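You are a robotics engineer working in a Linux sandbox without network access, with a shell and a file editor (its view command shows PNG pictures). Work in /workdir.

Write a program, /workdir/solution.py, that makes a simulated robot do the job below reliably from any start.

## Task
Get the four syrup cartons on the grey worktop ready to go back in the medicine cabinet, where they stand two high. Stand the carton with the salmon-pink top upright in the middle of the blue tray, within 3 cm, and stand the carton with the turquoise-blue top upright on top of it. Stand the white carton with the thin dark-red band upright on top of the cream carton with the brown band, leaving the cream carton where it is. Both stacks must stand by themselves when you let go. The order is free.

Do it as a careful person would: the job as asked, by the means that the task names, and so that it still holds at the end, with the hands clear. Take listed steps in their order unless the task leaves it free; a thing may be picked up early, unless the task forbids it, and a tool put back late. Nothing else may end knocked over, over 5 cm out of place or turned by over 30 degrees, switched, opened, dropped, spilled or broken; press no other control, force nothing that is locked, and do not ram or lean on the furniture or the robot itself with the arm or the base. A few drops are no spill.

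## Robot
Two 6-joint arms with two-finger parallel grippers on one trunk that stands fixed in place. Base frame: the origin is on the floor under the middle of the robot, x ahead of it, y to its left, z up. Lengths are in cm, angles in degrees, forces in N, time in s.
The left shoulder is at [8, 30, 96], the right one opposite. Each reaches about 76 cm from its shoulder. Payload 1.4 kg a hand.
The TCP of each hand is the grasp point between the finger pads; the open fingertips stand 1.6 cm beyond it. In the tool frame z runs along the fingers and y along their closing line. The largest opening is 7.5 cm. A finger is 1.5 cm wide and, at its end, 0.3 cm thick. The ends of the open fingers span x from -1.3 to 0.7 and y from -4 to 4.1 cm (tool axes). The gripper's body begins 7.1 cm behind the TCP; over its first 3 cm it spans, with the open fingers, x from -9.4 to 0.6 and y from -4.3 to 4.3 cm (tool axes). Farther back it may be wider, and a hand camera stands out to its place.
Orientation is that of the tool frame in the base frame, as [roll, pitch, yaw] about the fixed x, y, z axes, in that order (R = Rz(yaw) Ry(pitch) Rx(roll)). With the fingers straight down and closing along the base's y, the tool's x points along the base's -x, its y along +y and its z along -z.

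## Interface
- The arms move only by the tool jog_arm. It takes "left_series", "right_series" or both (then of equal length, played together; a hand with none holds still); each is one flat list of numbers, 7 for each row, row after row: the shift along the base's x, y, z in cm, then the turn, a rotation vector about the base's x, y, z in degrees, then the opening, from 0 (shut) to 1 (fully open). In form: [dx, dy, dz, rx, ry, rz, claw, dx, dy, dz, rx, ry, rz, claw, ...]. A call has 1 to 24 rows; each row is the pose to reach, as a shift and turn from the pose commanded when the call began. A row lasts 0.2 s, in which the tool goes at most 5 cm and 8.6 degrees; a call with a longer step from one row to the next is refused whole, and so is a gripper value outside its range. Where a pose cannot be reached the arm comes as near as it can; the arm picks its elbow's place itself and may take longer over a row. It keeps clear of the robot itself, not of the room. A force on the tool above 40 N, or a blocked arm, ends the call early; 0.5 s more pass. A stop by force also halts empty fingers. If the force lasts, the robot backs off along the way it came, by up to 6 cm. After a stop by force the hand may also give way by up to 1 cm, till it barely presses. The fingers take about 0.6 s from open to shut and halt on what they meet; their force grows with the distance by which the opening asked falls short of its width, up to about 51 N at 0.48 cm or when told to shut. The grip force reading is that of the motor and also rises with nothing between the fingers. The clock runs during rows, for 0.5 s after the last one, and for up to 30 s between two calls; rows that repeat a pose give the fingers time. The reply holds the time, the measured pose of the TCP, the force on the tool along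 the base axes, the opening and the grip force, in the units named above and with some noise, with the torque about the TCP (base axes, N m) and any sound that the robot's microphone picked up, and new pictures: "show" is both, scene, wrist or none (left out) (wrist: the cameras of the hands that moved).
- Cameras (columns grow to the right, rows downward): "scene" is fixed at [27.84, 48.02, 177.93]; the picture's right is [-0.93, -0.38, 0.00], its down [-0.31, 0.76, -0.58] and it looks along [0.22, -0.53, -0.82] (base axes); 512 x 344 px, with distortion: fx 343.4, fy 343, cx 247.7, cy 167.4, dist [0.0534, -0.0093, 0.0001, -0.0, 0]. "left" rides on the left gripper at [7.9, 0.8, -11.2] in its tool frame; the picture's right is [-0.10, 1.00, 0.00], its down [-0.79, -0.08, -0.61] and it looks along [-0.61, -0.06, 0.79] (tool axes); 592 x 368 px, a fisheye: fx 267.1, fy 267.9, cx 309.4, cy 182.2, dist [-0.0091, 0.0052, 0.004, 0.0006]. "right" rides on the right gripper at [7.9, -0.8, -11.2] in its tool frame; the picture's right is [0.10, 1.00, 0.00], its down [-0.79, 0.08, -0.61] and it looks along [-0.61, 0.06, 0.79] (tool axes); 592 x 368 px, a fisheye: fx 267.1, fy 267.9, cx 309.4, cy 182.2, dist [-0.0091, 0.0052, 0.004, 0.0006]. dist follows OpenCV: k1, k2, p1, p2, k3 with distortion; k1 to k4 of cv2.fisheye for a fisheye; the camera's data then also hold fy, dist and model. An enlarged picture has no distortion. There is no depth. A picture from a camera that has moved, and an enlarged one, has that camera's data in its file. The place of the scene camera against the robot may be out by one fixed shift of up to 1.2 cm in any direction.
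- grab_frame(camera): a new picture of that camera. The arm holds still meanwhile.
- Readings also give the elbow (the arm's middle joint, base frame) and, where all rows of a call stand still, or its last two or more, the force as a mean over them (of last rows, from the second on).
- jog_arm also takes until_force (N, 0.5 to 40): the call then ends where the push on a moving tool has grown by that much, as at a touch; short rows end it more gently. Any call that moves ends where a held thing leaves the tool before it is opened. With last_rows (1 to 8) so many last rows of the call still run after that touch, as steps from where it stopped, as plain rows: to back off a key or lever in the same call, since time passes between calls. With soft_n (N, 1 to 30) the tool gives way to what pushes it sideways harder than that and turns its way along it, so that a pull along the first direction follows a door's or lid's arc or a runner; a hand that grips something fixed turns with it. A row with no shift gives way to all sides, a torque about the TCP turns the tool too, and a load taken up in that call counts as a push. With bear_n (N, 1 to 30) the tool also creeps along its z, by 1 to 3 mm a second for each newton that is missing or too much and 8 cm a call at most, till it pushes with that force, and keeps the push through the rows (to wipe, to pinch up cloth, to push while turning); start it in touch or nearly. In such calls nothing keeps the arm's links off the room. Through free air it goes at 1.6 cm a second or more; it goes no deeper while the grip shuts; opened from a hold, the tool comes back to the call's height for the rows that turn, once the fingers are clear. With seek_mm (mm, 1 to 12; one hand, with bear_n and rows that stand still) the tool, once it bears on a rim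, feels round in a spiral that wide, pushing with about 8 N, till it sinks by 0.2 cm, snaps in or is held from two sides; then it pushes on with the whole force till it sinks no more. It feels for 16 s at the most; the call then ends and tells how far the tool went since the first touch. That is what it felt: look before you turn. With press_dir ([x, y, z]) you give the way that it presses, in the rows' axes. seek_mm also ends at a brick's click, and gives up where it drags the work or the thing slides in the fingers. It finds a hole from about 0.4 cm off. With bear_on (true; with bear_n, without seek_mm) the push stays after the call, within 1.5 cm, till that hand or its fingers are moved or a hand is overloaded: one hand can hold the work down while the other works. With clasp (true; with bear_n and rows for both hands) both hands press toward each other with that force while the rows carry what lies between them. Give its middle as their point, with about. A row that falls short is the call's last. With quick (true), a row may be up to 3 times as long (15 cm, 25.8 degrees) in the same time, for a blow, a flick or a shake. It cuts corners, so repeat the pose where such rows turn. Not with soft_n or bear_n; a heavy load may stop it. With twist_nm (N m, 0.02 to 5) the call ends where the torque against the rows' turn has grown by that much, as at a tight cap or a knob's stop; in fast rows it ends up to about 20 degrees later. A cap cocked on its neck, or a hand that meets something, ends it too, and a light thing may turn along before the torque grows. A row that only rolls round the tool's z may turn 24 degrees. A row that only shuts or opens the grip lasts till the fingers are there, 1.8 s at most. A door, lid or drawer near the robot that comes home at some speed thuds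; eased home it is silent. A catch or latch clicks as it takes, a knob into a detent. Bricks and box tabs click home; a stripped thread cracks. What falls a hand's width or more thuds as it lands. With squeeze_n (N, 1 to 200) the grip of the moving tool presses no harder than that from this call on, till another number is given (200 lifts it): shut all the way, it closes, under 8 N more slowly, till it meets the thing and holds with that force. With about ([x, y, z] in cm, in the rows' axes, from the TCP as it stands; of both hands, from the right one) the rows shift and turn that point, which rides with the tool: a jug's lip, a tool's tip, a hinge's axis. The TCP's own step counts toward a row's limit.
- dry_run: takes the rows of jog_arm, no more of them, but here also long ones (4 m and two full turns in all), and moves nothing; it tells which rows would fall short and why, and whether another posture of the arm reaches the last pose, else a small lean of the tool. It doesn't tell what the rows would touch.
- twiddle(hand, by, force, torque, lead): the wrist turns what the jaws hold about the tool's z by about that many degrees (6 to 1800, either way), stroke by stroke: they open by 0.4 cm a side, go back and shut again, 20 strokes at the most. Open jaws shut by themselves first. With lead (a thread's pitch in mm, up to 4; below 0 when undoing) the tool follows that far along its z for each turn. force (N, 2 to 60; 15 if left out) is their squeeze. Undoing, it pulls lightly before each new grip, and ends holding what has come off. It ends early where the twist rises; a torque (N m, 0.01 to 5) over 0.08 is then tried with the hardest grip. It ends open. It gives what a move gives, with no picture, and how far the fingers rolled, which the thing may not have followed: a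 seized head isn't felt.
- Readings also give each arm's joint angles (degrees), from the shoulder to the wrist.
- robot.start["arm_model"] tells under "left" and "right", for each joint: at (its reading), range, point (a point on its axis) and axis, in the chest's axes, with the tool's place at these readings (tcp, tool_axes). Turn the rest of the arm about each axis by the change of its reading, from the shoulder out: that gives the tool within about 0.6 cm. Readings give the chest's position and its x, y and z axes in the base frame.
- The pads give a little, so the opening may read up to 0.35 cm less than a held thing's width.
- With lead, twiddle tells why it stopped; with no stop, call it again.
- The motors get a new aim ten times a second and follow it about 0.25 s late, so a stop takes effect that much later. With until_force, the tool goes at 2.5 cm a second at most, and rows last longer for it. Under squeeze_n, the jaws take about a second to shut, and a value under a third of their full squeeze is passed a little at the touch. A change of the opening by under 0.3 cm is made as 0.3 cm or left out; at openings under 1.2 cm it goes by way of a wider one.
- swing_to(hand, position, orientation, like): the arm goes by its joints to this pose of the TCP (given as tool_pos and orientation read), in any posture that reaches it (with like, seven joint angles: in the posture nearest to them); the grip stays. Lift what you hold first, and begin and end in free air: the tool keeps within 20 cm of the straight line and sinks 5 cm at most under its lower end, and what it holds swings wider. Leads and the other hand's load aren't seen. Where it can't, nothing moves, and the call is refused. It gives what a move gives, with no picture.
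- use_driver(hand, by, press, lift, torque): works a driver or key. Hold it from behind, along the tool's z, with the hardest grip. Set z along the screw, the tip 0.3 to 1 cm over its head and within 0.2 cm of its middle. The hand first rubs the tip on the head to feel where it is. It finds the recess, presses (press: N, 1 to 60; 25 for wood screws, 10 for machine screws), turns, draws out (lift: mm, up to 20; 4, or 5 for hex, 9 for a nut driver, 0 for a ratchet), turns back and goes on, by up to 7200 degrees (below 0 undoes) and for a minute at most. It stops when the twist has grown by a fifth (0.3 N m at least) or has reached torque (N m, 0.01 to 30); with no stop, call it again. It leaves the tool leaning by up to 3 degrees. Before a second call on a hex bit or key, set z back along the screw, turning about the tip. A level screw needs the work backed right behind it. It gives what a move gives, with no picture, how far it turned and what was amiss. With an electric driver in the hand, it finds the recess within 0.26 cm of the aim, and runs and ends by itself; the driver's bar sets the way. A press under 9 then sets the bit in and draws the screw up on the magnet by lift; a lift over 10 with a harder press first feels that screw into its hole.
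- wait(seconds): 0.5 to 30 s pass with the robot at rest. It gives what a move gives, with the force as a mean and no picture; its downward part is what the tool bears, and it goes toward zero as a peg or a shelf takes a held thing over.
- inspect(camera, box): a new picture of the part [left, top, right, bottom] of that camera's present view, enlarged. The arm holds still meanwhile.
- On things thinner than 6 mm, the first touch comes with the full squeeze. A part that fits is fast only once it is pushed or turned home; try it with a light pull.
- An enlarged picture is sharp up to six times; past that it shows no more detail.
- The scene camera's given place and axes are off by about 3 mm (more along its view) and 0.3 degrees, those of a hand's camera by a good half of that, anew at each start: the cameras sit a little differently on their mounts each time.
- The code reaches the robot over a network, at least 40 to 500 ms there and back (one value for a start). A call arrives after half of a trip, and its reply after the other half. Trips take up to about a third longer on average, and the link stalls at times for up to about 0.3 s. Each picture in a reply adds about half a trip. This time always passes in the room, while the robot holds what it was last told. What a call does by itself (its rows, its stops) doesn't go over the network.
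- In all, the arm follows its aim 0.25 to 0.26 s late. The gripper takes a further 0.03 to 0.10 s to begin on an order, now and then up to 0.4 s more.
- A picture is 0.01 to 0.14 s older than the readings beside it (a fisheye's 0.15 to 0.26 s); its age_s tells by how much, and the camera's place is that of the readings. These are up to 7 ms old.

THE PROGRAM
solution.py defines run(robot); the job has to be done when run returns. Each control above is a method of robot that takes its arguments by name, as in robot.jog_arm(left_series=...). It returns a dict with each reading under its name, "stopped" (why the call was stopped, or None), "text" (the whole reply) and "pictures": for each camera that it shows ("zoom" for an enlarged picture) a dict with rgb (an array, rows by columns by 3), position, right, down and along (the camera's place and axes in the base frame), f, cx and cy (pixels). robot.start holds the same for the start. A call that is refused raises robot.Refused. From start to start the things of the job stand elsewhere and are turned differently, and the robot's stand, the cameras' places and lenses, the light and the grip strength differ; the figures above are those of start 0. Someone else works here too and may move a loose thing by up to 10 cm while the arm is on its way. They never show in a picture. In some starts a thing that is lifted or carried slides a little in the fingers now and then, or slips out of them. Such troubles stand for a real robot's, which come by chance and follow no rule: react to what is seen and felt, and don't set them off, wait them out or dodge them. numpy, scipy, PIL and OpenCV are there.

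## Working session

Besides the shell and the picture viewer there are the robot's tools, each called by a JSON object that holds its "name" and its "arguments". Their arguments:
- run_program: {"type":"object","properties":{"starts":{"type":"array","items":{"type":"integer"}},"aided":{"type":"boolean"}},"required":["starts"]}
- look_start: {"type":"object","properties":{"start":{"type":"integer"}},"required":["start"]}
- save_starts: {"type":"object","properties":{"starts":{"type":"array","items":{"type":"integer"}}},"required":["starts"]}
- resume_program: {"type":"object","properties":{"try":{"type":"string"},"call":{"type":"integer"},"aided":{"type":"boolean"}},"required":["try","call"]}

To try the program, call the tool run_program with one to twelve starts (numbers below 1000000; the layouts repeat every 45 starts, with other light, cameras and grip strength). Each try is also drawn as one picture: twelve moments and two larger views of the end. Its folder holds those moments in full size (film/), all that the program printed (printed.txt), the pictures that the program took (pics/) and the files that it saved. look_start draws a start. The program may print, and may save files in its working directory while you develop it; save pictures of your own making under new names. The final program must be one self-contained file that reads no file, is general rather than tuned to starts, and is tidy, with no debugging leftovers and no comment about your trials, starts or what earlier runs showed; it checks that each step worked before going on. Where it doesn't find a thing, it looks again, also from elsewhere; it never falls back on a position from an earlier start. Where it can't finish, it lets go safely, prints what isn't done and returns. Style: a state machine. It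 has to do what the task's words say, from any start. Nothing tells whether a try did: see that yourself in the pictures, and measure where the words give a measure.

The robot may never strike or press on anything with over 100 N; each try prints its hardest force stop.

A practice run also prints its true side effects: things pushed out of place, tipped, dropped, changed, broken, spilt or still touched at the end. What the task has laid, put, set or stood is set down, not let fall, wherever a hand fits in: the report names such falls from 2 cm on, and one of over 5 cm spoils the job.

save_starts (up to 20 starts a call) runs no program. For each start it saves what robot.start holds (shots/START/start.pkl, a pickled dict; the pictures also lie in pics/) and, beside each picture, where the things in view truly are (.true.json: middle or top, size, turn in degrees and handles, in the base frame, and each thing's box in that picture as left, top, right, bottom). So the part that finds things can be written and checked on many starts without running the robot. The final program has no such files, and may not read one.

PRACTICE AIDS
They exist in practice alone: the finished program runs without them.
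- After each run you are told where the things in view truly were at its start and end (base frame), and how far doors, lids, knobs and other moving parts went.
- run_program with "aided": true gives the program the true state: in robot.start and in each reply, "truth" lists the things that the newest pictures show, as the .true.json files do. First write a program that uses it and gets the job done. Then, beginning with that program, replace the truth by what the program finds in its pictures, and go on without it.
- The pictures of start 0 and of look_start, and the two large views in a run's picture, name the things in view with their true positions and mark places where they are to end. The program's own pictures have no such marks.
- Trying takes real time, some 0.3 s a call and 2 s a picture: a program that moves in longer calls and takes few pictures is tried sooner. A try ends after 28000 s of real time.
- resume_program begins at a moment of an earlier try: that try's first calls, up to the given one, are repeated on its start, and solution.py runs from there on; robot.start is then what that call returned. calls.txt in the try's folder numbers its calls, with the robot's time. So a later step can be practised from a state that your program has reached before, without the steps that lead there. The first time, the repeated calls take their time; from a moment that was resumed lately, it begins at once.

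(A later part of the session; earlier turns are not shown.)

```bash
cd /workdir && cat runs/008_start29/log.txt | cut -c1-250
```

```text
== clear_view 
  #1 t4.7 l 20r d[-15.30   1.18  17.12] -> [ 24.31  31.18 106.17] err[0.31 0.18 0.17] 0.7deg sl16.91 F[ 2.00 -1.30  1.50] o7.5 g0.0   left joints allow a turn about the tool's z of: [90.0, -180.0]
  #2 t9.2 r 18r d[-5.32  6.63 17.54] -> [ 24.01 -31.16 106.11] err[ 0.01 -0.16  0.11] 0.7deg sl16.94 F[ 1.10 -1.10  1.80] o7.5 g0.1   right joints allow a turn about the tool's z of: [180.0, -90.0]
== survey 
  #3 grab_frame {'camera': 'scene'}
  #4 inspect {'camera': 'scene', 'box': [197, 193, 325, 278]}
     identify scene pink at[ 40.94 -18.10  92.70] tilt0 True q0.53/19 q0.08/4 q0.17/6 q0.25/9 innov[ 0.03 -0.05 -0.21  0.46  0.34 -0.00] sd[2.11 2.09 0.64] TRUTH(#5) err[ 1.07  0.20 -0.00] tilt=0 foot_top_z=[87.0, 98.4]
  #5 inspect {'camera': 'scene', 'box': [194, 166, 313, 246]}
     identify scene turquoise at[ 43.67 -32.21  92.50] tilt0 True q0.75/27 q0.41/15 q0.06/2 q0.08/3 innov[ 0.01  0.03 -0.17 -0.29  0.11  0.00] sd[2.11 2.08 0.44] TRUTH(#6) err[ 1.22  0.05 -0.00] tilt=0 foot_top_z=[87.0, 98.0]
  #6 inspect {'camera': 'scene', 'box': [180, 220, 316, 311]}
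     identify scene white at[42.94 -7.29 92.35] tilt0 True q0.84/38 q0.06/3 q0.45/22 q0.57/25 innov[ 0.01  0.00 -0.42 -0.04  0.08 -0.00] sd[2.09 2.07 0.30] TRUTH(#7) err[ 1.11 -0.19  0.05] tilt=0 foot_top_z=[87.0, 97.7]
  #7 inspect {'camera': 'scene', 'box': [169, 192, 289, 272]}
     identify scene cream at[ 48.59 -19.91  92.35] tilt0 True q0.87/33 q0.07/3 q0.90/34 q0.48/17 innov[-0.01  0.04 -0.04 -0.47 -0.06  0.00] sd[2.08 2.07 0.25] TRUTH(#8) err[ 1.19 -0.18  0.05] tilt=0 foot_top_z=[87.0, 97.7]
     tray scene True q0.96 [ 72.10 -23.01] innov[ 0.00  0.00  0.00  0.00 -0.00 -0.00] sd[1.15 1.13 0.24] TRUTH(#8) err[ 1.30 -0.11]
  #8 grab_frame {'camera': 'left'}
     left white False q0.02/1 q0.45/20  TRUTH(#9) err[ 1.11 -0.21  0.05] tilt=0 foot_top_z=[87.0, 97.7]
     left pink False q0.02/1 q0.47/16  TRUTH(#9) err[ 1.11 -0.14  0.00] tilt=0 foot_top_z=[87.0, 98.4]
     left turquoise False q0.00/0 q0.40/16  TRUTH(#9) err[ 1.25 -0.19  0.00] tilt=0 foot_top_z=[87.0, 98.0]
     left cream False q0.10/1 q0.42/4  TRUTH(#9) err[ 1.19 -0.18  0.05] tilt=0 foot_top_z=[87.0, 97.7]
  #9 grab_frame {'camera': 'right'}
     right pink False q0.38/16 q0.37/16  TRUTH(#10) err[ 1.11 -0.14  0.00] tilt=0 foot_top_z=[87.0, 98.4]
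     right cream True q0.61/25 innov[-0.69 -0.10  0.23  0.44  0.26 -1.33] sd[2.24 2.45 2.61] TRUTH(#10) err[ 0.98 -0.13  0.05] tilt=0 foot_top_z=[87.0, 97.7]
     right turquoise True q0.65/28 innov[-0.03 -0.06  0.02 -0.67  0.30 -0.27] sd[0.35 0.34 0.20] TRUTH(#10) err[ 1.03 -0.08 -0.00] tilt=0 foot_top_z=[87.0, 98.0]
     right white False q0.16/3 q0.16/3  TRUTH(#10) err[ 0.93 -0.09  0.05] tilt=0 foot_top_z=[87.0, 97.7]
== choose 
  PLAN pi r c1 p32 s0.0 b1.5 l0 tray[ 71.93 -22.98] | wh r c1 p42 s0.0 b3.5 l0 cream[ 48.29 -19.61] | tu r c2 p25 s0.0 b3.5 l0 pink[ 71.93 -22.98] 1.3s
== approach pink
  route clear 4.5 top 106 0.1s
  #10 t23.6 r 16r d[16.43 12.92 -2.80] -> [ 40.44 -18.15 103.55] err[-0.00  0.09  0.24] 0.9deg sl22.61 F[-0.20 -0.50  2.10] o7.5 g0.0   right joints allow a turn about the tool's z of: [110.0, -120.0]
  #11 grab_frame {'camera': 'right'}
     right white True q0.12/4 q0.76/26 innov[-0.36  0.67  0.34  0.77 -0.80 -0.07] sd[0.44 0.68 0.45] TRUTH(#12) err[ 0.69 -0.09  0.05] tilt=0 foot_top_z=[87.0, 97.7]
     right turquoise True q0.87/12 innov[-0.09 -0.09 -0.05  0.16 -0.30 -0.08] sd[0.26 0.23 0.19] TRUTH(#12) err[ 0.81 -0.17 -0.00] tilt=0 foot_top_z=[87.0, 98.0]
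     right pink True q0.55/7 innov[-0.16 -0.05  0.09  0.38 -2.04  0.15] sd[0.17 0.25 0.07] TRUTH(#12) err[ 0.53 -0.08  0.00] tilt=0 foot_top_z=[87.0, 98.4]
     right cream True q0.82/12 innov[ 0.01  0.02 -0.01 -0.10  0.26  0.09] sd[0.15 0.14 0.07] TRUTH(#12) err[ 0.69 -0.08  0.05] tilt=0 foot_top_z=[87.0, 97.7]
  #12 inspect {'camera': 'scene', 'box': [208, 200, 315, 272]}
     scene cream True q0.90/34 innov[-0.02 -0.01  0.01 -0.51  0.04 -0.05] sd[0.09 0.29 0.20] TRUTH(#13) err[ 0.69 -0.09  0.05] tilt=0 foot_top_z=[87.0, 97.7]
     scene pink True q0.80/22 innov[ 0.12  0.10  0.10 -0.21 -0.47  0.08] sd[0.10 0.28 0.18] TRUTH(#13) err[ 0.57 -0.09  0.00] tilt=0 foot_top_z=[87.0, 98.4]
     scene white True q0.89/26 innov[-0.01 -0.11 -0.09 -0.10 -0.10  0.22] sd[0.09 0.25 0.17] TRUTH(#13) err[ 0.62 -0.09  0.05] tilt=0 foot_top_z=[87.0, 97.7]
     scene turquoise False q0.42/6 q0.42/6  TRUTH(#13) err[ 0.74 -0.15 -0.00] tilt=0 foot_top_z=[87.0, 98.0]
  #13 t26.9 r 4r d[0.00 0.00 0.00] -> [ 40.43 -18.15 103.52] err[-0.01  0.00 -0.03] 0.0deg sl22.64 F[ 0.00 -0.40  1.90] o7.5 g0.1   right joints allow a turn about the tool's z of: [110.0, -120.0]
  #14 t28.7 r 5r d[-0.56  0.29 -2.07] -> [ 39.93 -17.84 101.07] err[ 0.06  0.02 -0.38] 0.9deg sl24.71 F[ 2.60 -0.70  1.50] o7.5 g0.1   right joints allow a turn about the tool's z of: [110.0, -130.0]
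  #15 t30.4 r 4r d[-0.06 -0.02  0.38] -> [ 39.89 -17.88 101.39] err[ 0.02 -0.02 -0.06] 0.3deg sl24.96 F[2.50 1.20 0.70] o7.5 g0.1   right joints allow a turn about the tool's z of: [110.0, -130.0]
  #16 t32.8 r 8r d[ 0.04  0.04 -3.94] -> [ 39.88 -17.81  97.89] err[-0.05  0.03  0.44] 0.6deg sl27.81 F[-0.10 -0.30  1.80] o7.5 g0.0   right joints allow a turn about the tool's z of: [110.0, -130.0]
== grasp pink
  #17 grab_frame {'camera': 'right'}
     right white True q0.74/30 innov[-0.08  0.08  0.03  0.15 -0.33  0.47] sd[0.21 0.18 0.21] TRUTH(#18) err[ 0.60 -0.09  0.05] tilt=0 foot_top_z=[87.0, 97.7]
     right turquoise True q0.67/19 innov[-0.14  0.00  0.06 -0.14  0.23  0.35] sd[0.19 0.12 0.14] TRUTH(#18) err[ 0.67 -0.14  0.00] tilt=0 foot_top_z=[87.0, 98.0]
     right pink False q0.44/12 q0.44/12  TRUTH(#18) err[ 0.52 -0.08  0.00] tilt=0 foot_top_z=[87.0, 98.4]
     right cream True q0.84/12 innov[-0.04 -0.03  0.01  0.16 -0.04  0.04] sd[0.11 0.09 0.07] TRUTH(#18) err[ 0.61 -0.08  0.05] tilt=0 foot_top_z=[87.0, 97.7]
  #18 t34.9 r 3r d[-0.03 -0.01 -0.41] -> [ 39.78 -17.83  97.33] err[-0.07 -0.01 -0.15] 0.1deg sl28.11 F[-0.90 -1.80  1.00] o7.5 g0.1   right joints allow a turn about the tool's z of: [110.0, -130.0]
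  #19 t38.3 r 4r d[0.00 0.00 0.00] -> [ 39.82 -17.87  97.23] err[ 0.04 -0.04 -0.10] 0.2deg sl28.17 F[ 0.50 -1.10  1.60] o4.35 g18.3   right joints allow a turn about the tool's z of: [110.0, -130.0]
  #20 t40.3 r 6r d[-0.03 -0.01  3.00] -> [ 39.30 -18.08  98.64] err[-0.49 -0.20 -1.59] 2.8deg sl26.28 F[ 0.30 -1.10 -4.20] o4.35 g17.9   right joints allow a turn about the tool's z of: [110.0, -130.0]
  #21 grab_frame {'camera': 'right'}
     right white True q0.74/30 innov[ 0.03  0.01  0.08  0.23 -0.21  0.26] sd[0.15 0.13 0.16] TRUTH(#22) err[ 0.58 -0.08  0.05] tilt=0 foot_top_z=[87.0, 97.7]
     right pink False q0.39/11 q0.39/11  grip[-0.04  0.04  3.95] p31.9 tilt2.8 low88.25 TRUTH(#22) err[ 0.59 -0.17 -0.03] tilt=3 foot_top_z=[88.2, 99.9]
     right turquoise True q0.69/19 innov[-0.04 -0.01  0.04 -0.04  0.08  0.43] sd[0.14 0.10 0.11] TRUTH(#22) err[ 0.67 -0.14  0.00] tilt=0 foot_top_z=[87.0, 98.0]
     right cream True q0.88/11 innov[-0.01  0.00  0.03  0.25 -0.03  0.05] sd[0.10 0.08 0.06] TRUTH(#22) err[ 0.62 -0.09  0.05] tilt=0 foot_top_z=[87.0, 97.7]
== carry pink
  route clear 3.3 top 113 0.1s
  #22 t46.8 r 24r d[32.15 -4.03  2.37] -> [ 71.41 -21.64 101.65] err[-0.04  0.47  0.64] 0.7deg sl1.26 F[-8.90 -0.80 -3.60] o4.35 g18.9   right joints allow a turn about the tool's z of: [110.0, -120.0]
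  #23 grab_frame {'camera': 'right'}
     right pink False q0.34/9 q0.34/9  grip[-0.04  0.04  3.95] p31.9 tilt0.8 low90.94 TRUTH(#24) err[ 0.57 -0.86 -0.32] tilt=1 foot_top_z=[91.2, 102.7]
  #24 inspect {'camera': 'scene', 'box': [84, 172, 187, 242]}
     scene pink False q0.34/9 q0.34/9  grip[-0.04  0.04  3.95] p31.9 tilt0.8 low90.94 TRUTH(#25) err[ 0.57 -0.86 -0.32] tilt=1 foot_top_z=[91.2, 102.7]
== set_down pink
  #25 t50.1 r 6r d[ 0.12 -0.47 -2.48] -> [ 71.79 -21.98  98.36] err[ 0.26  0.13 -0.81] 0.3deg sl1.99 F[9.60 2.00 1.50] o4.35 g18.4   right joints allow a turn about the tool's z of: [110.0, -120.0]
  #26 t51.8 r 4r d[-0.26 -0.13  0.81] -> [ 71.55 -22.23  98.43] err[ 0.02 -0.12 -0.74] 0.5deg sl2.13 F[ 8.90  1.40 -0.50] o4.35 g18.6   right joints allow a turn about the tool's z of: [110.0, -120.0]
  #27 t53.4 r 4r d[-0.02  0.12  0.74] -> [ 71.46 -22.30  99.08] err[-0.07 -0.19 -0.09] 0.5deg sl1.97 F[ 7.70  1.80 -0.40] o4.35 g18.2   right joints allow a turn about the tool's z of: [110.0, -120.0]
  #28 t54.8 r 3r d[0.08 0.19 0.09] -> [ 71.43 -22.17  99.10] err[-0.11 -0.06 -0.07] 0.6deg sl1.97 F[ 5.50  0.30 -1.10] o4.35 g18.5   right joints allow a turn about the tool's z of: [110.0, -120.0]
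  #29 t56.2 r 3r d[ 0.00  0.00 -0.30] -> [ 71.44 -22.14  99.10] err[0.01 0.03 0.30] 0.0deg sl1.96 F[ 4.80  0.40 -0.50] o4.35 g18.8   right joints allow a turn about the tool's z of: [110.0, -120.0]
  #30 t57.6 r 3r d[ 0.00  0.00 -0.30] -> [ 71.41 -22.23  98.45] err[-0.03 -0.09 -0.35] 0.1deg sl2.21 F[ 9.40  1.10 -0.80] o4.35 g18.7   right joints allow a turn about the tool's z of: [110.0, -120.0]
  #31 t59.0 r 3r d[ 0.00  0.00 -0.30] -> [ 71.49 -22.19  98.40] err[0.08 0.04 0.25] 0.2deg sl2.23 F[ 8.90  1.00 -0.80] o4.35 g18.1   right joints allow a turn about the tool's z of: [110.0, -120.0]
  #32 t60.4 r 3r d[ 0.00  0.00 -0.30] -> [ 71.51 -22.21  98.41] err[ 0.02 -0.02  0.31] 0.4deg sl2.36 F[8.90 1.60 0.40] o4.35 g18.7   right joints allow a turn about the tool's z of: [110.0, -120.0]
  #33 t61.8 r 3r d[ 0.00  0.00 -0.30] -> [ 71.49 -22.20  98.40] err[-0.02  0.01  0.29] 0.4deg sl2.54 F[ 8.30  1.00 -0.70] o4.35 g19.6   right joints allow a turn about the tool's z of: [110.0, -120.0]
  #34 t63.2 r 3r d[ 0.00  0.00 -0.30] -> [ 71.59 -22.20  98.41] err[0.10 0.00 0.31] 0.6deg sl2.67 F[9.80 1.10 0.90] o4.35 g18.7   right joints allow a turn about the tool's z of: [110.0, -120.0]
  #35 t64.6 r 3r d[ 0.00  0.00 -0.30] -> [ 71.67 -22.16  98.41] err[0.08 0.04 0.30] 0.2deg sl2.67 F[7.90 1.00 1.70] o4.35 g18.4   right joints allow a turn about the tool's z of: [110.0, -120.0]
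  #36 t66.0 r 3r d[ 0.00  0.00 -0.30] -> [ 71.72 -22.18  98.42] err[ 0.05 -0.02  0.31] 0.5deg sl2.81 F[7.60 0.60 1.60] o4.35 g18.3   right joints allow a turn about the tool's z of: [110.0, -120.0]
  #37 t67.5 r 3r d[ 0.00  0.00 -0.30] -> [ 71.76 -22.21  98.41] err[ 0.04 -0.03  0.29] 0.4deg sl2.93 F[7.60 2.00 1.70] o4.35 g18.4   right joints allow a turn about the tool's z of: [110.0, -120.0]
  #38 grab_frame {'camera': 'right'}
     right pink False q0.02/1 q0.02/1  grip[-0.04  0.04  3.95] p31.9 tilt2.2 low87.65 TRUTH(#39) err[ 0.69 -0.68  0.24] tilt=3 foot_top_z=[87.4, 99.0]
  #39 inspect {'camera': 'scene', 'box': [85, 182, 187, 251]}
     scene pink False q0.40/10 q0.40/10  grip[-0.04  0.04  3.95] p31.9 tilt2.2 low87.65 TRUTH(#40) err[ 0.69 -0.68  0.24] tilt=3 foot_top_z=[87.4, 99.0]
== release pink
  #40 t70.7 r 4r d[0.00 0.00 0.00] -> [ 71.77 -22.17  98.41] err[0.01 0.04 0.00] 0.0deg sl2.91 F[6.20 1.50 1.40] o7.47 g0.1   right joints allow a turn about the tool's z of: [110.0, -120.0]
  #41 grab_frame {'camera': 'right'}
     right pink False q0.30/8 q0.29/8  TRUTH(#42) err[ 0.61 -0.78 -0.10] tilt=0 foot_top_z=[87.4, 98.8]
  #42 t74.4 r 11r d[-0.94 -0.11  7.99] -> [ 70.85 -22.27 107.49] err[0.02 0.01 1.09] 1.6deg sl0.33 F[-7.50 -1.00 -2.70] o7.47 g0.1   right joints allow a turn about the tool's z of: [110.0, -120.0]
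  #43 inspect {'camera': 'scene', 'box': [84, 184, 186, 252]}
     scene pink True q0.64/25 innov[-0.08  0.66  0.03  0.03  0.02 -0.48] sd[0.78 0.79 0.18] TRUTH(#44) err[ 0.57 -0.33 -0.10] tilt=0 foot_top_z=[87.4, 98.8]
== choose pink
  PLAN wh r c1 p42 s0.0 b3.5 l0 cream[ 47.93 -19.79] | tu r c2 p20 s0.0 b2.5 l0 pink[ 72.47 -22.63] 0.3s
== approach white
  route clear 3.4 top 106 0.1s
  #44 t78.9 r 14r d[-12.35  10.35  -1.25] -> [ 58.81 -12.15 105.03] err[ 0.31 -0.23 -1.21] 1.6deg sl4.23 F[4.90 1.00 0.90] o7.47 g0.0   right joints allow a turn about the tool's z of: [130.0, -100.0]
  #45 t82.5 r 14r d[-17.27   5.38  -2.23] -> [ 41.53  -6.63 103.13] err[-0.01  0.14  0.33] 0.4deg sl12.07 F[4.00 0.80 2.10] o7.47 g0.1   right joints allow a turn about the tool's z of: [160.0, -80.0]
  #46 grab_frame {'camera': 'right'}
     right white True q0.88/15 innov[ 0.00  0.28 -0.11  0.54 -0.24 -0.11] sd[0.50 0.37 0.40] TRUTH(#47) err[ 0.56 -0.16  0.05] tilt=0 foot_top_z=[87.0, 97.7]
  #47 inspect {'camera': 'scene', 'box': [191, 227, 307, 304]}
     scene white True q0.81/36 innov[-0.01 -0.16 -0.09 -0.24  0.01 -0.12] sd[0.07 0.22 0.15] TRUTH(#48) err[ 0.55 -0.17  0.05] tilt=0 foot_top_z=[87.0, 97.7]
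     scene cream True q0.72/14 innov[ 0.02 -0.01  0.01 -0.59 -0.22  0.23] sd[0.07 0.20 0.14] TRUTH(#48) err[ 0.59 -0.19  0.05] tilt=0 foot_top_z=[87.0, 97.7]
  #48 t85.2 r 4r d[0.00 0.00 0.00] -> [ 41.51  -6.62 103.13] err[-0.02  0.01  0.00] 0.0deg sl12.08 F[2.80 0.10 1.10] o7.47 g0.0   right joints allow a turn about the tool's z of: [160.0, -80.0]
  #49 t87.0 r 5r d[ 0.02  0.03 -2.41] -> [ 41.46  -6.60 100.83] err[-0.07 -0.01  0.11] 0.1deg sl13.66 F[2.80 0.40 0.70] o7.47 g0.1   right joints allow a turn about the tool's z of: [160.0, -80.0]
  #50 t89.9 r 10r d[ 0.13  0.03 -6.11] -> [41.57 -6.55 95.52] err[-0.02  0.02  0.80] 1.1deg sl17.16 F[ 0.40 -0.10  1.60] o7.47 g0.1   right joints allow a turn about the tool's z of: [160.0, -80.0]
== grasp white
  #51 grab_frame {'camera': 'right'}
     right white True q0.79/25 innov[-0.09  0.01 -0.04  1.40 -0.70  0.21] sd[0.19 0.18 0.19] TRUTH(#52) err[ 0.50 -0.18  0.05] tilt=0 foot_top_z=[87.0, 97.7]
  #52 t92.0 r 4r d[-0.06  0.01 -0.86] -> [41.48 -6.55 94.56] err[-0.03 -0.01 -0.10] 0.4deg sl17.57 F[ 0.20 -0.50  1.30] o7.47 g0.1   right joints allow a turn about the tool's z of: [150.0, -80.0]
  #53 t95.0 r 4r d[0.00 0.00 0.00] -> [41.52 -6.50 94.49] err[ 0.04  0.05 -0.07] 0.3deg sl17.69 F[ 1.60 -0.30  1.80] o4.58 g21.3   right joints allow a turn about the tool's z of: [150.0, -80.0]
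  #54 t97.1 r 6r d[-0.02 -0.01  3.00] -> [40.93 -6.73 95.67] err[-0.57 -0.22 -1.82] 2.7deg sl16.46 F[-0.10 -0.10 -3.30] o4.58 g20.7   right joints allow a turn about the tool's z of: [150.0, -80.0]
  #55 grab_frame {'camera': 'right'}
     right white True q0.70/23 innov[-0.11 -0.06 -0.10 -2.33  0.80 -0.05] sd[0.42 0.49 0.50] grip[ 0.07 -0.08  1.78] p39.6 tilt4.6 low87.87 TRUTH(#56) err[ 0.53 -0.28 -0.06] tilt=3 foot_top_z=[88.0, 99.0]
== carry white
  route clear 3.8 top 112 0.1s
  #56 t101.5 r 15r d[ 3.38 -5.14 12.64] -> [ 44.30 -11.58 108.22] err[-0.01  0.29 -0.09] 1.7deg sl8.41 F[ 0.20  0.50 -2.80] o4.58 g21.2   right joints allow a turn about the tool's z of: [130.0, -100.0]
  #57 t105.4 r 15r d[ 3.35 -7.42  0.15] -> [ 47.83 -18.83 108.62] err[0.18 0.17 0.25] 1.6deg sl11.23 F[4.00 2.20 1.40] o4.58 g20.7   right joints allow a turn about the tool's z of: [100.0, -130.0]
  #58 grab_frame {'camera': 'right'}
     right white True q0.58/19 innov[-0.14  0.03 -0.02 -0.40  0.73 -0.08] sd[0.17 0.14 0.15] grip[ 0.16 -0.11  1.79] p39.2 tilt1.8 low100.83 TRUTH(#59) err[ 0.54 -0.81 -0.05] tilt=3 foot_top_z=[100.8, 111.8]
  #59 inspect {'camera': 'scene', 'box': [139, 147, 318, 267]}
     scene turquoise True q0.73/34 innov[ 0.03 -0.16 -0.09 -0.25 -0.00  0.12] sd[0.09 0.21 0.15] TRUTH(#60) err[ 0.57 -0.24  0.00] tilt=0 foot_top_z=[87.0, 98.0]
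     scene cream True q0.85/33 innov[ 0.00 -0.01 -0.02 -0.21 -0.02 -0.05] sd[0.06 0.19 0.13] TRUTH(#60) err[ 0.53 -0.19  0.05] tilt=0 foot_top_z=[87.0, 97.7]
     scene white False q0.27/6 q0.27/6  grip[ 0.16 -0.11  1.79] p39.2 tilt1.8 low100.83 TRUTH(#60) err[ 0.54 -0.81 -0.05] tilt=3 foot_top_z=[100.8, 111.8]
     scene pink False q0.34/4 q0.33/4  TRUTH(#60) err[ 0.49 -0.33 -0.10] tilt=0 foot_top_z=[87.4, 98.8]
== set_down white
  #60 t108.8 r 6r d[-0.09 -0.24 -2.00] -> [ 47.68 -19.30 106.71] err[-0.06 -0.23  0.09] 0.8deg sl13.10 F[3.50 2.10 2.10] o4.58 g20.8   right joints allow a turn about the tool's z of: [100.0, -130.0]
  #61 t110.2 r 3r d[ 0.06  0.23 -0.09] -> [ 47.57 -19.09 106.61] err[-0.17 -0.02 -0.01] 0.4deg sl13.10 F[-0.60 -0.70 -3.30] o4.58 g20.8   right joints allow a turn about the tool's z of: [100.0, -130.0]
  #62 t111.7 r 3r d[ 0.00  0.00 -0.30] -> [ 47.62 -19.09 106.64] err[0.05 0.00 0.33] 0.1deg sl13.09 F[ 0.80  1.80 -0.20] o4.58 g20.7   right joints allow a turn about the tool's z of: [100.0, -130.0]
  #63 t113.0 r 3r d[ 0.00  0.00 -0.30] -> [ 47.66 -19.08 106.35] err[0.04 0.01 0.01] 0.0deg sl13.29 F[1.70 2.30 0.50] o4.58 g20.7   right joints allow a turn about the tool's z of: [100.0, -130.0]
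  #64 t114.5 r 3r d[ 0.00  0.00 -0.30] -> [ 47.68 -19.08 106.10] err[0.02 0.00 0.05] 0.1deg sl13.45 F[2.80 2.00 0.40] o4.58 g20.7   right joints allow a turn about the tool's z of: [100.0, -130.0]
  #65 t115.9 r 3r d[ 0.00  0.00 -0.30] -> [ 47.67 -19.08 105.72] err[-0.01  0.00 -0.08] 0.1deg sl13.70 F[1.60 1.20 0.40] o4.58 g20.6   right joints allow a turn about the tool's z of: [100.0, -130.0]
  #66 t117.3 r 3r d[ 0.00  0.00 -0.30] -> [ 47.71 -19.07 105.47] err[0.04 0.01 0.05] 0.1deg sl13.87 F[3.10 1.80 1.00] o4.58 g21.2   right joints allow a turn about the tool's z of: [100.0, -130.0]
  #67 t118.7 r 3r d[ 0.00  0.00 -0.30] -> [ 47.69 -19.06 105.47] err[-0.02  0.01  0.30] 0.4deg sl14.06 F[2.00 0.80 2.70] o4.58 g21.1   right joints allow a turn about the tool's z of: [100.0, -130.0]
  #68 t120.1 r 3r d[ 0.00  0.00 -0.30] -> [ 47.72 -19.07 105.46] err[ 0.03 -0.01  0.29] 0.4deg sl14.22 F[2.30 1.00 3.70] o4.58 g21.1   right joints allow a turn about the tool's z of: [100.0, -130.0]
  #69 t121.5 r 3r d[ 0.00  0.00 -0.30] -> [ 47.79 -19.07 105.42] err[0.07 0.00 0.26] 0.5deg sl14.43 F[3.10 1.40 3.60] o4.58 g20.8   right joints allow a turn about the tool's z of: [100.0, -130.0]
  #70 t122.9 r 3r d[ 0.00  0.00 -0.30] -> [ 47.93 -19.05 105.35] err[0.14 0.02 0.23] 0.4deg sl14.56 F[1.80 1.00 3.60] o4.58 g20.7   right joints allow a turn about the tool's z of: [100.0, -130.0]
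  #71 grab_frame {'camera': 'right'}
     right white True q0.63/21 innov[-0.21 -0.02  0.13 -0.79  1.83 -0.18] sd[0.12 0.10 0.09] grip[ 0.23 -0.11  1.71] p38.1 tilt0.8 low97.66 TRUTH(#72) err[ 0.56 -0.76 -0.05] tilt=2 foot_top_z=[97.7, 108.6]
  #72 inspect {'camera': 'scene', 'box': [148, 159, 309, 267]}
     scene turquoise True q0.73/33 innov[ 0.02 -0.12 -0.06 -0.22  0.04 -0.02] sd[0.07 0.19 0.13] TRUTH(#73) err[ 0.57 -0.24  0.00] tilt=0 foot_top_z=[87.0, 98.0]
     scene cream True q0.86/25 innov[ 0.04 -0.01 -0.01 -0.45  0.04  0.01] sd[0.05 0.18 0.12] TRUTH(#73) err[ 0.54 -0.19  0.05] tilt=0 foot_top_z=[87.0, 97.7]
     scene white False q0.34/8 q0.34/8  grip[ 0.23 -0.11  1.71] p38.1 tilt0.8 low97.66 TRUTH(#73) err[ 0.56 -0.76 -0.15] tilt=2 foot_top_z=[97.7, 108.6]
== release white
  #73 t126.0 r 4r d[0.00 0.00 0.00] -> [ 47.95 -19.02 105.19] err[ 0.02  0.03 -0.16] 0.1deg sl14.71 F[2.00 1.70 2.40] o7.49 g0.0   right joints allow a turn about the tool's z of: [100.0, -130.0]
  #74 grab_frame {'camera': 'right'}
     right white True q0.71/25 innov[-0.01  0.07 -0.07 -0.55  1.86 -0.01] sd[0.80 0.82 0.36] TRUTH(#75) err[ 0.47 -0.73  0.05] tilt=0 foot_top_z=[97.7, 108.4]
  #75 t129.6 r 11r d[-0.06 -0.02  8.00] -> [ 47.86 -19.06 113.14] err[-0.03 -0.02 -0.05] 0.8deg sl8.90 F[-2.20 -1.00 -2.70] o7.49 g0.0   right joints allow a turn about the tool's z of: [100.0, -130.0]
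  #76 inspect {'camera': 'scene', 'box': [148, 159, 309, 267]}
     scene turquoise True q0.73/34 innov[ 0.01 -0.13 -0.07 -0.22  0.06  0.01] sd[0.06 0.18 0.13] TRUTH(#77) err[ 0.58 -0.25  0.00] tilt=0 foot_top_z=[87.0, 98.0]
     scene white True q0.78/29 innov[ 0.02  0.53 -0.01  0.04  0.11  1.82] sd[0.26 0.32 0.12] TRUTH(#77) err[ 0.48 -0.43  0.04] tilt=0 foot_top_z=[97.7, 108.4]
     scene cream True q0.84/24 innov[ 0.04 -0.03 -0.01 -0.77  0.08  0.16] sd[0.05 0.16 0.11] TRUTH(#77) err[ 0.53 -0.23  0.05] tilt=0 foot_top_z=[87.0, 97.7]
== choose white
  PLAN tu r c2 p20 s0.0 b2.5 l0 pink[ 72.39 -22.70] 0.1s
== approach turquoise
  route clear 3.9 top 117 0.1s
  #77 t135.3 r 21r d[ -5.18 -12.99 -10.16] -> [ 42.81 -31.88 103.31] err[0.13 0.17 0.33] 0.7deg sl23.34 F[-1.10  0.50  1.60] o7.49 g0.0   right joints allow a turn about the tool's z of: [90.0, -150.0]
  #78 grab_frame {'camera': 'right'}
     right pink True q0.59/17 innov[ 0.08 -0.61 -0.06 -0.24  0.50 -0.66] sd[0.38 0.62 0.69] TRUTH(#79) err[ 0.51 -0.47 -0.10] tilt=0 foot_top_z=[87.4, 98.8]
     right white True q0.78/21 innov[-0.21 -0.08  0.03 -0.03  0.89 -0.23] sd[0.21 0.19 0.14] TRUTH(#79) err[ 0.43 -0.37  0.04] tilt=0 foot_top_z=[97.7, 108.4]
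     right turquoise True q0.89/9 innov[ 0.04 -0.09  0.00  0.20 -0.12  0.08] sd[0.15 0.17 0.12] TRUTH(#79) err[ 0.52 -0.28  0.00] tilt=0 foot_top_z=[87.0, 98.0]
  #79 inspect {'camera': 'scene', 'box': [203, 172, 304, 240]}
     scene turquoise True q0.69/32 innov[-0.00 -0.07 -0.04 -0.24 -0.05  0.15] sd[0.05 0.17 0.11] TRUTH(#80) err[ 0.52 -0.28  0.00] tilt=0 foot_top_z=[87.0, 98.0]
     scene white True q0.78/28 innov[-0.01  0.17  0.01  0.17  0.14  0.16] sd[0.10 0.20 0.11] TRUTH(#80) err[ 0.43 -0.33  0.04] tilt=0 foot_top_z=[97.7, 108.4]
     scene cream True q0.89/14 innov[ 0.01 -0.05 -0.01 -0.98  0.08  0.01] sd[0.05 0.15 0.10] TRUTH(#80) err[ 0.50 -0.23  0.05] tilt=0 foot_top_z=[87.0, 97.7]
  #80 t138.0 r 4r d[0.00 0.00 0.00] -> [ 42.81 -31.89 103.29] err[ 0.00 -0.01 -0.02] 0.1deg sl23.32 F[-0.90  0.50  1.30] o7.49 g0.1   right joints allow a turn about the tool's z of: [90.0, -150.0]
  #81 t139.8 r 5r d[-0.24 -0.39 -2.25] -> [ 42.64 -32.22 101.03] err[ 0.07  0.06 -0.01] 0.6deg sl25.08 F[-0.80  0.20  0.80] o7.49 g0.1   right joints allow a turn about the tool's z of: [90.0, -150.0]
  #82 t142.5 r 9r d[-0.03 -0.04 -4.99] -> [ 42.65 -32.26  96.03] err[ 0.04  0.00 -0.01] 0.4deg sl28.36 F[-0.30  0.50  2.60] o7.49 g0.1   right joints allow a turn about the tool's z of: [90.0, -150.0]
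== grasp turquoise
  #83 grab_frame {'camera': 'right'}
     right turquoise True q0.65/20 innov[-0.15 -0.03  0.05  0.34  0.03 -0.16] sd[0.20 0.17 0.17] TRUTH(#84) err[ 0.51 -0.28  0.01] tilt=0 foot_top_z=[87.0, 98.0]
     right cream True q0.89/23 innov[-0.06  0.03 -0.01 -0.39  0.05 -0.03] sd[0.14 0.11 0.11] TRUTH(#84) err[ 0.49 -0.22  0.05] tilt=0 foot_top_z=[87.0, 97.7]
     right pink True q0.65/12 innov[ 0.12  0.07 -0.06  0.04  0.76  0.14] sd[0.14 0.19 0.18] TRUTH(#84) err[ 0.51 -0.44 -0.10] tilt=0 foot_top_z=[87.4, 98.8]
     right white False q0.49/7 q0.49/7  TRUTH(#84) err[ 0.43 -0.34  0.04] tilt=0 foot_top_z=[97.7, 108.4]
  #84 t146.7 r 4r d[0.00 0.00 0.00] -> [ 42.58 -32.42  95.86] err[-0.07 -0.16 -0.17] 0.6deg sl28.38 F[-0.50  1.20  1.30] o4.48 g20.4   right joints allow a turn about the tool's z of: [90.0, -150.0]
  #85 t148.8 r 6r d[-0.01 -0.00  2.99] -> [ 42.07 -32.51  97.49] err[-0.50 -0.09 -1.36] 2.4deg sl27.03 F[ 0.70  0.00 -4.10] o4.48 g20.5   right joints allow a turn about the tool's z of: [90.0, -150.0]
  #86 grab_frame {'camera': 'right'}
     right turquoise True q0.55/17 innov[ 0.00  0.17 -0.07  1.12  1.26  0.28] sd[0.46 0.45 0.50] grip[ 0.18 -0.19  2.84] p18.6 tilt3.2 low88.43 TRUTH(#87) err[ 0.49 -0.15 -0.00] tilt=3 foot_top_z=[88.5, 99.7]
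     right pink True q0.62/13 innov[0.21 0.09 0.06 0.15 0.61 0.15] sd[0.17 0.19 0.24] TRUTH(#87) err[ 0.52 -0.45 -0.10] tilt=0 foot_top_z=[87.4, 98.8]
     right white True q0.64/12 innov[-0.11 -0.01 -0.05 -0.38 -0.30 -0.48] sd[0.13 0.11 0.08] TRUTH(#87) err[ 0.42 -0.34  0.04] tilt=0 foot_top_z=[97.7, 108.4]
     right cream True q0.92/20 innov[ 0.04  0.02  0.05 -0.13  0.25  0.04] sd[0.10 0.08 0.06] TRUTH(#87) err[ 0.49 -0.23  0.05] tilt=0 foot_top_z=[87.0, 97.7]
== carry turquoise
  route clear 3.5 top 118 0.1s
  #87 t153.5 r 16r d[13.37  5.22 18.02] -> [ 55.57 -27.06 115.79] err[0.13 0.23 0.28] 1.0deg sl6.61 F[ 0.10 -0.20 -2.00] o4.48 g20.4   right joints allow a turn about the tool's z of: [100.0, -140.0]
  #88 t157.5 r 16r d[16.57  4.79 -4.93] -> [ 72.40 -22.23 108.66] err[ 0.26  0.04 -2.20] 3.0deg sl0.84 F[8.90 1.80 1.30] o4.48 g19.6   right joints allow a turn about the tool's z of: [110.0, -120.0]
  #89 grab_frame {'camera': 'right'}
     right turquoise True q0.60/18 innov[ 0.03  0.03 -0.05 -0.36  0.04  0.70] sd[0.20 0.15 0.15] grip[ 0.15 -0.21  2.88] p18.6 tilt3.0 low99.40 TRUTH(#90) err[ 0.40 -0.49  0.13] tilt=2 foot_top_z=[99.3, 110.5]
  #90 inspect {'camera': 'scene', 'box': [48, 142, 213, 253]}
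     scene pink True q0.58/20 innov[-0.04  0.09  0.00  0.55  0.26 -0.25] sd[0.12 0.20 0.11] TRUTH(#91) err[ 0.52 -0.43 -0.10] tilt=0 foot_top_z=[87.4, 98.8]
     scene turquoise False q0.33/10 q0.33/10  grip[ 0.15 -0.21  2.88] p18.6 tilt3.0 low99.41 TRUTH(#91) err[ 0.40 -0.48  0.14] tilt=2 foot_top_z=[99.3, 110.5]
== set_down turquoise
  #91 t160.6 r 5r d[-0.27 -0.01  0.37] -> [ 72.15 -22.29 109.16] err[ 0.02 -0.05  0.13] 0.5deg sl1.99 F[9.20 2.20 1.40] o4.48 g20.6   right joints allow a turn about the tool's z of: [110.0, -120.0]
  #92 t162.0 r 3r d[ 0.00  0.00 -0.30] -> [ 72.22 -22.30 109.01] err[ 0.07 -0.01  0.15] 0.2deg sl2.08 F[8.80 0.50 1.10] o4.48 g20.5   right joints allow a turn about the tool's z of: [110.0, -120.0]
  #93 t163.5 r 3r d[ 0.00  0.00 -0.30] -> [ 72.18 -22.32 108.65] err[-0.04 -0.02 -0.06] 0.1deg sl2.25 F[7.00 1.80 1.00] o4.48 g20.4   right joints allow a turn about the tool's z of: [110.0, -120.0]
  #94 t164.9 r 3r d[ 0.00  0.00 -0.30] -> [ 72.13 -22.34 108.30] err[-0.05 -0.02 -0.05] 0.1deg sl2.44 F[8.30 1.60 1.60] o4.48 g20.5   right joints allow a turn about the tool's z of: [110.0, -120.0]
  #95 t166.3 r 3r d[ 0.00  0.00 -0.30] -> [ 72.15 -22.30 108.14] err[0.02 0.04 0.14] 0.3deg sl2.60 F[8.10 1.70 1.20] o4.48 g20.7   right joints allow a turn about the tool's z of: [110.0, -120.0]
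  #96 t167.7 r 3r d[ 0.00  0.00 -0.30] -> [ 72.10 -22.31 108.13] err[-0.05 -0.01  0.29] 0.2deg sl2.72 F[ 5.30 -0.60  0.00] o4.48 g20.1   right joints allow a turn about the tool's z of: [110.0, -120.0]
  #97 t169.1 r 3r d[ 0.00  0.00 -0.30] -> [ 72.15 -22.28 108.15] err[0.05 0.03 0.32] 0.4deg sl2.80 F[7.60 0.10 0.50] o4.48 g20.3   right joints allow a turn about the tool's z of: [110.0, -120.0]
  #98 t170.5 r 3r d[ 0.00  0.00 -0.30] -> [ 72.12 -22.31 108.14] err[-0.03 -0.03  0.29] 0.4deg sl2.98 F[5.20 0.50 0.70] o4.48 g20.5   right joints allow a turn about the tool's z of: [110.0, -120.0]
  #99 t171.9 r 3r d[ 0.00  0.00 -0.30] -> [ 72.13 -22.32 108.15] err[ 0.01 -0.01  0.31] 0.5deg sl3.14 F[6.10 1.60 2.10] o4.48 g20.1   right joints allow a turn about the tool's z of: [110.0, -120.0]
  #100 t173.3 r 3r d[ 0.00  0.00 -0.30] -> [ 72.23 -22.30 108.17] err[0.10 0.02 0.32] 0.5deg sl3.22 F[7.40 0.50 2.20] o4.48 g20.6   right joints allow a turn about the tool's z of: [110.0, -120.0]
  #101 grab_frame {'camera': 'right'}
     right turquoise False q0.49/15 q0.49/15  grip[ 0.15 -0.21  2.88] p18.6 tilt2.6 low98.93 TRUTH(#102) err[ 0.43 -0.44  0.14] tilt=3 foot_top_z=[98.8, 110.0]
  #102 inspect {'camera': 'scene', 'box': [50, 144, 213, 254]}
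     scene pink True q0.59/20 innov[-0.02  0.06  0.01  0.43  0.21 -0.14] sd[0.10 0.19 0.11] TRUTH(#103) err[ 0.51 -0.42 -0.10] tilt=0 foot_top_z=[87.4, 98.8]
     scene turquoise False q0.32/9 q0.29/9  grip[ 0.15 -0.21  2.88] p18.6 tilt2.6 low98.94 TRUTH(#103) err[ 0.43 -0.44  0.14] tilt=3 foot_top_z=[98.8, 110.0]
== release turquoise
  #103 t176.5 r 4r d[0.00 0.00 0.00] -> [ 72.30 -22.31 108.26] err[ 0.07 -0.01  0.09] 0.3deg sl3.22 F[7.20 1.40 2.30] o7.49 g0.1   right joints allow a turn about the tool's z of: [110.0, -120.0]
  #104 grab_frame {'camera': 'right'}
     right turquoise True q0.57/17 innov[ 0.01 -0.02  0.22  0.13  0.36 -0.05] sd[0.78 0.87 0.47] TRUTH(#105) err[ 0.40 -0.50 -0.10] tilt=0 foot_top_z=[98.8, 109.8]
  #105 t180.1 r 11r d[-1.43 -0.14  8.00] -> [ 70.66 -22.53 118.11] err[-0.21 -0.08  1.85] 2.4deg sl0.10 F[-2.40 -0.60 -1.70] o7.49 g0.1   right joints allow a turn about the tool's z of: [110.0, -120.0]
  #106 inspect {'camera': 'scene', 'box': [50, 145, 211, 254]}
     scene turquoise True q0.67/28 innov[ 0.10  0.22  0.11 -0.19  0.01 -0.55] sd[0.24 0.38 0.11] TRUTH(#107) err[ 0.50 -0.45 -0.10] tilt=0 foot_top_z=[98.8, 109.8]
     scene pink True q0.60/20 innov[-0.03  0.05  0.02  0.34  0.17 -0.07] sd[0.09 0.17 0.10] TRUTH(#107) err[ 0.49 -0.40 -0.10] tilt=0 foot_top_z=[87.4, 98.8]
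== choose turquoise
  PLAN None 0.0s
== finish turquoise
  route clear 6.7 top 118 0.1s
  #107 t184.6 r 15r d[-22.43  -8.22  -1.85] -> [ 48.60 -30.71 115.34] err[ 0.37  0.04 -0.92] 0.9deg sl5.81 F[2.80 0.40 1.10] o7.49 g0.0   right joints allow a turn about the tool's z of: [140.0, -100.0]
  #108 t188.4 r 15r d[-25.05  -0.03  -9.01] -> [ 23.55 -30.85 106.83] err[ 0.00 -0.11  0.50] 0.5deg sl16.54 F[1.90 1.30 2.20] o7.49 g0.0   right joints allow a turn about the tool's z of: [170.0, -90.0]
  #109 inspect {'camera': 'scene', 'box': [87, 146, 267, 267]}
     scene turquoise True q0.67/28 innov[-0.04  0.19  0.11 -0.12  0.02 -0.16] sd[0.12 0.24 0.10] TRUTH(#110) err[ 0.51 -0.45 -0.10] tilt=0 foot_top_z=[98.8, 109.8]
     scene white True q0.77/28 innov[0.00 0.09 0.00 0.16 0.08 0.13] sd[0.07 0.15 0.09] TRUTH(#110) err[ 0.41 -0.30  0.04] tilt=0 foot_top_z=[97.7, 108.4]
     scene pink True q0.60/20 innov[-0.03  0.05 -0.00  0.44  0.24 -0.02] sd[0.08 0.16 0.10] TRUTH(#110) err[ 0.48 -0.40 -0.10] tilt=0 foot_top_z=[87.4, 98.8]
     scene cream True q0.83/23 innov[ 0.03 -0.03 -0.00 -0.73 -0.05  0.11] sd[0.04 0.13 0.09] TRUTH(#110) err[ 0.48 -0.21  0.05] tilt=0 foot_top_z=[87.0, 97.7]
PRINT {'white', 'turquoise', 'pink'}
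END cpu 14 calls 110 {'pink': array([ 72.38, -22.70,  93.00]), 'turquoise': array([ 73.01, -22.65, 104.20]), 'white': array([ 48.11, -19.20, 103.04]), 'cream': array([ 47.78, -19.81,  92.35]), 'tray': array([ 71.41, -23.04,  89.50])}
```

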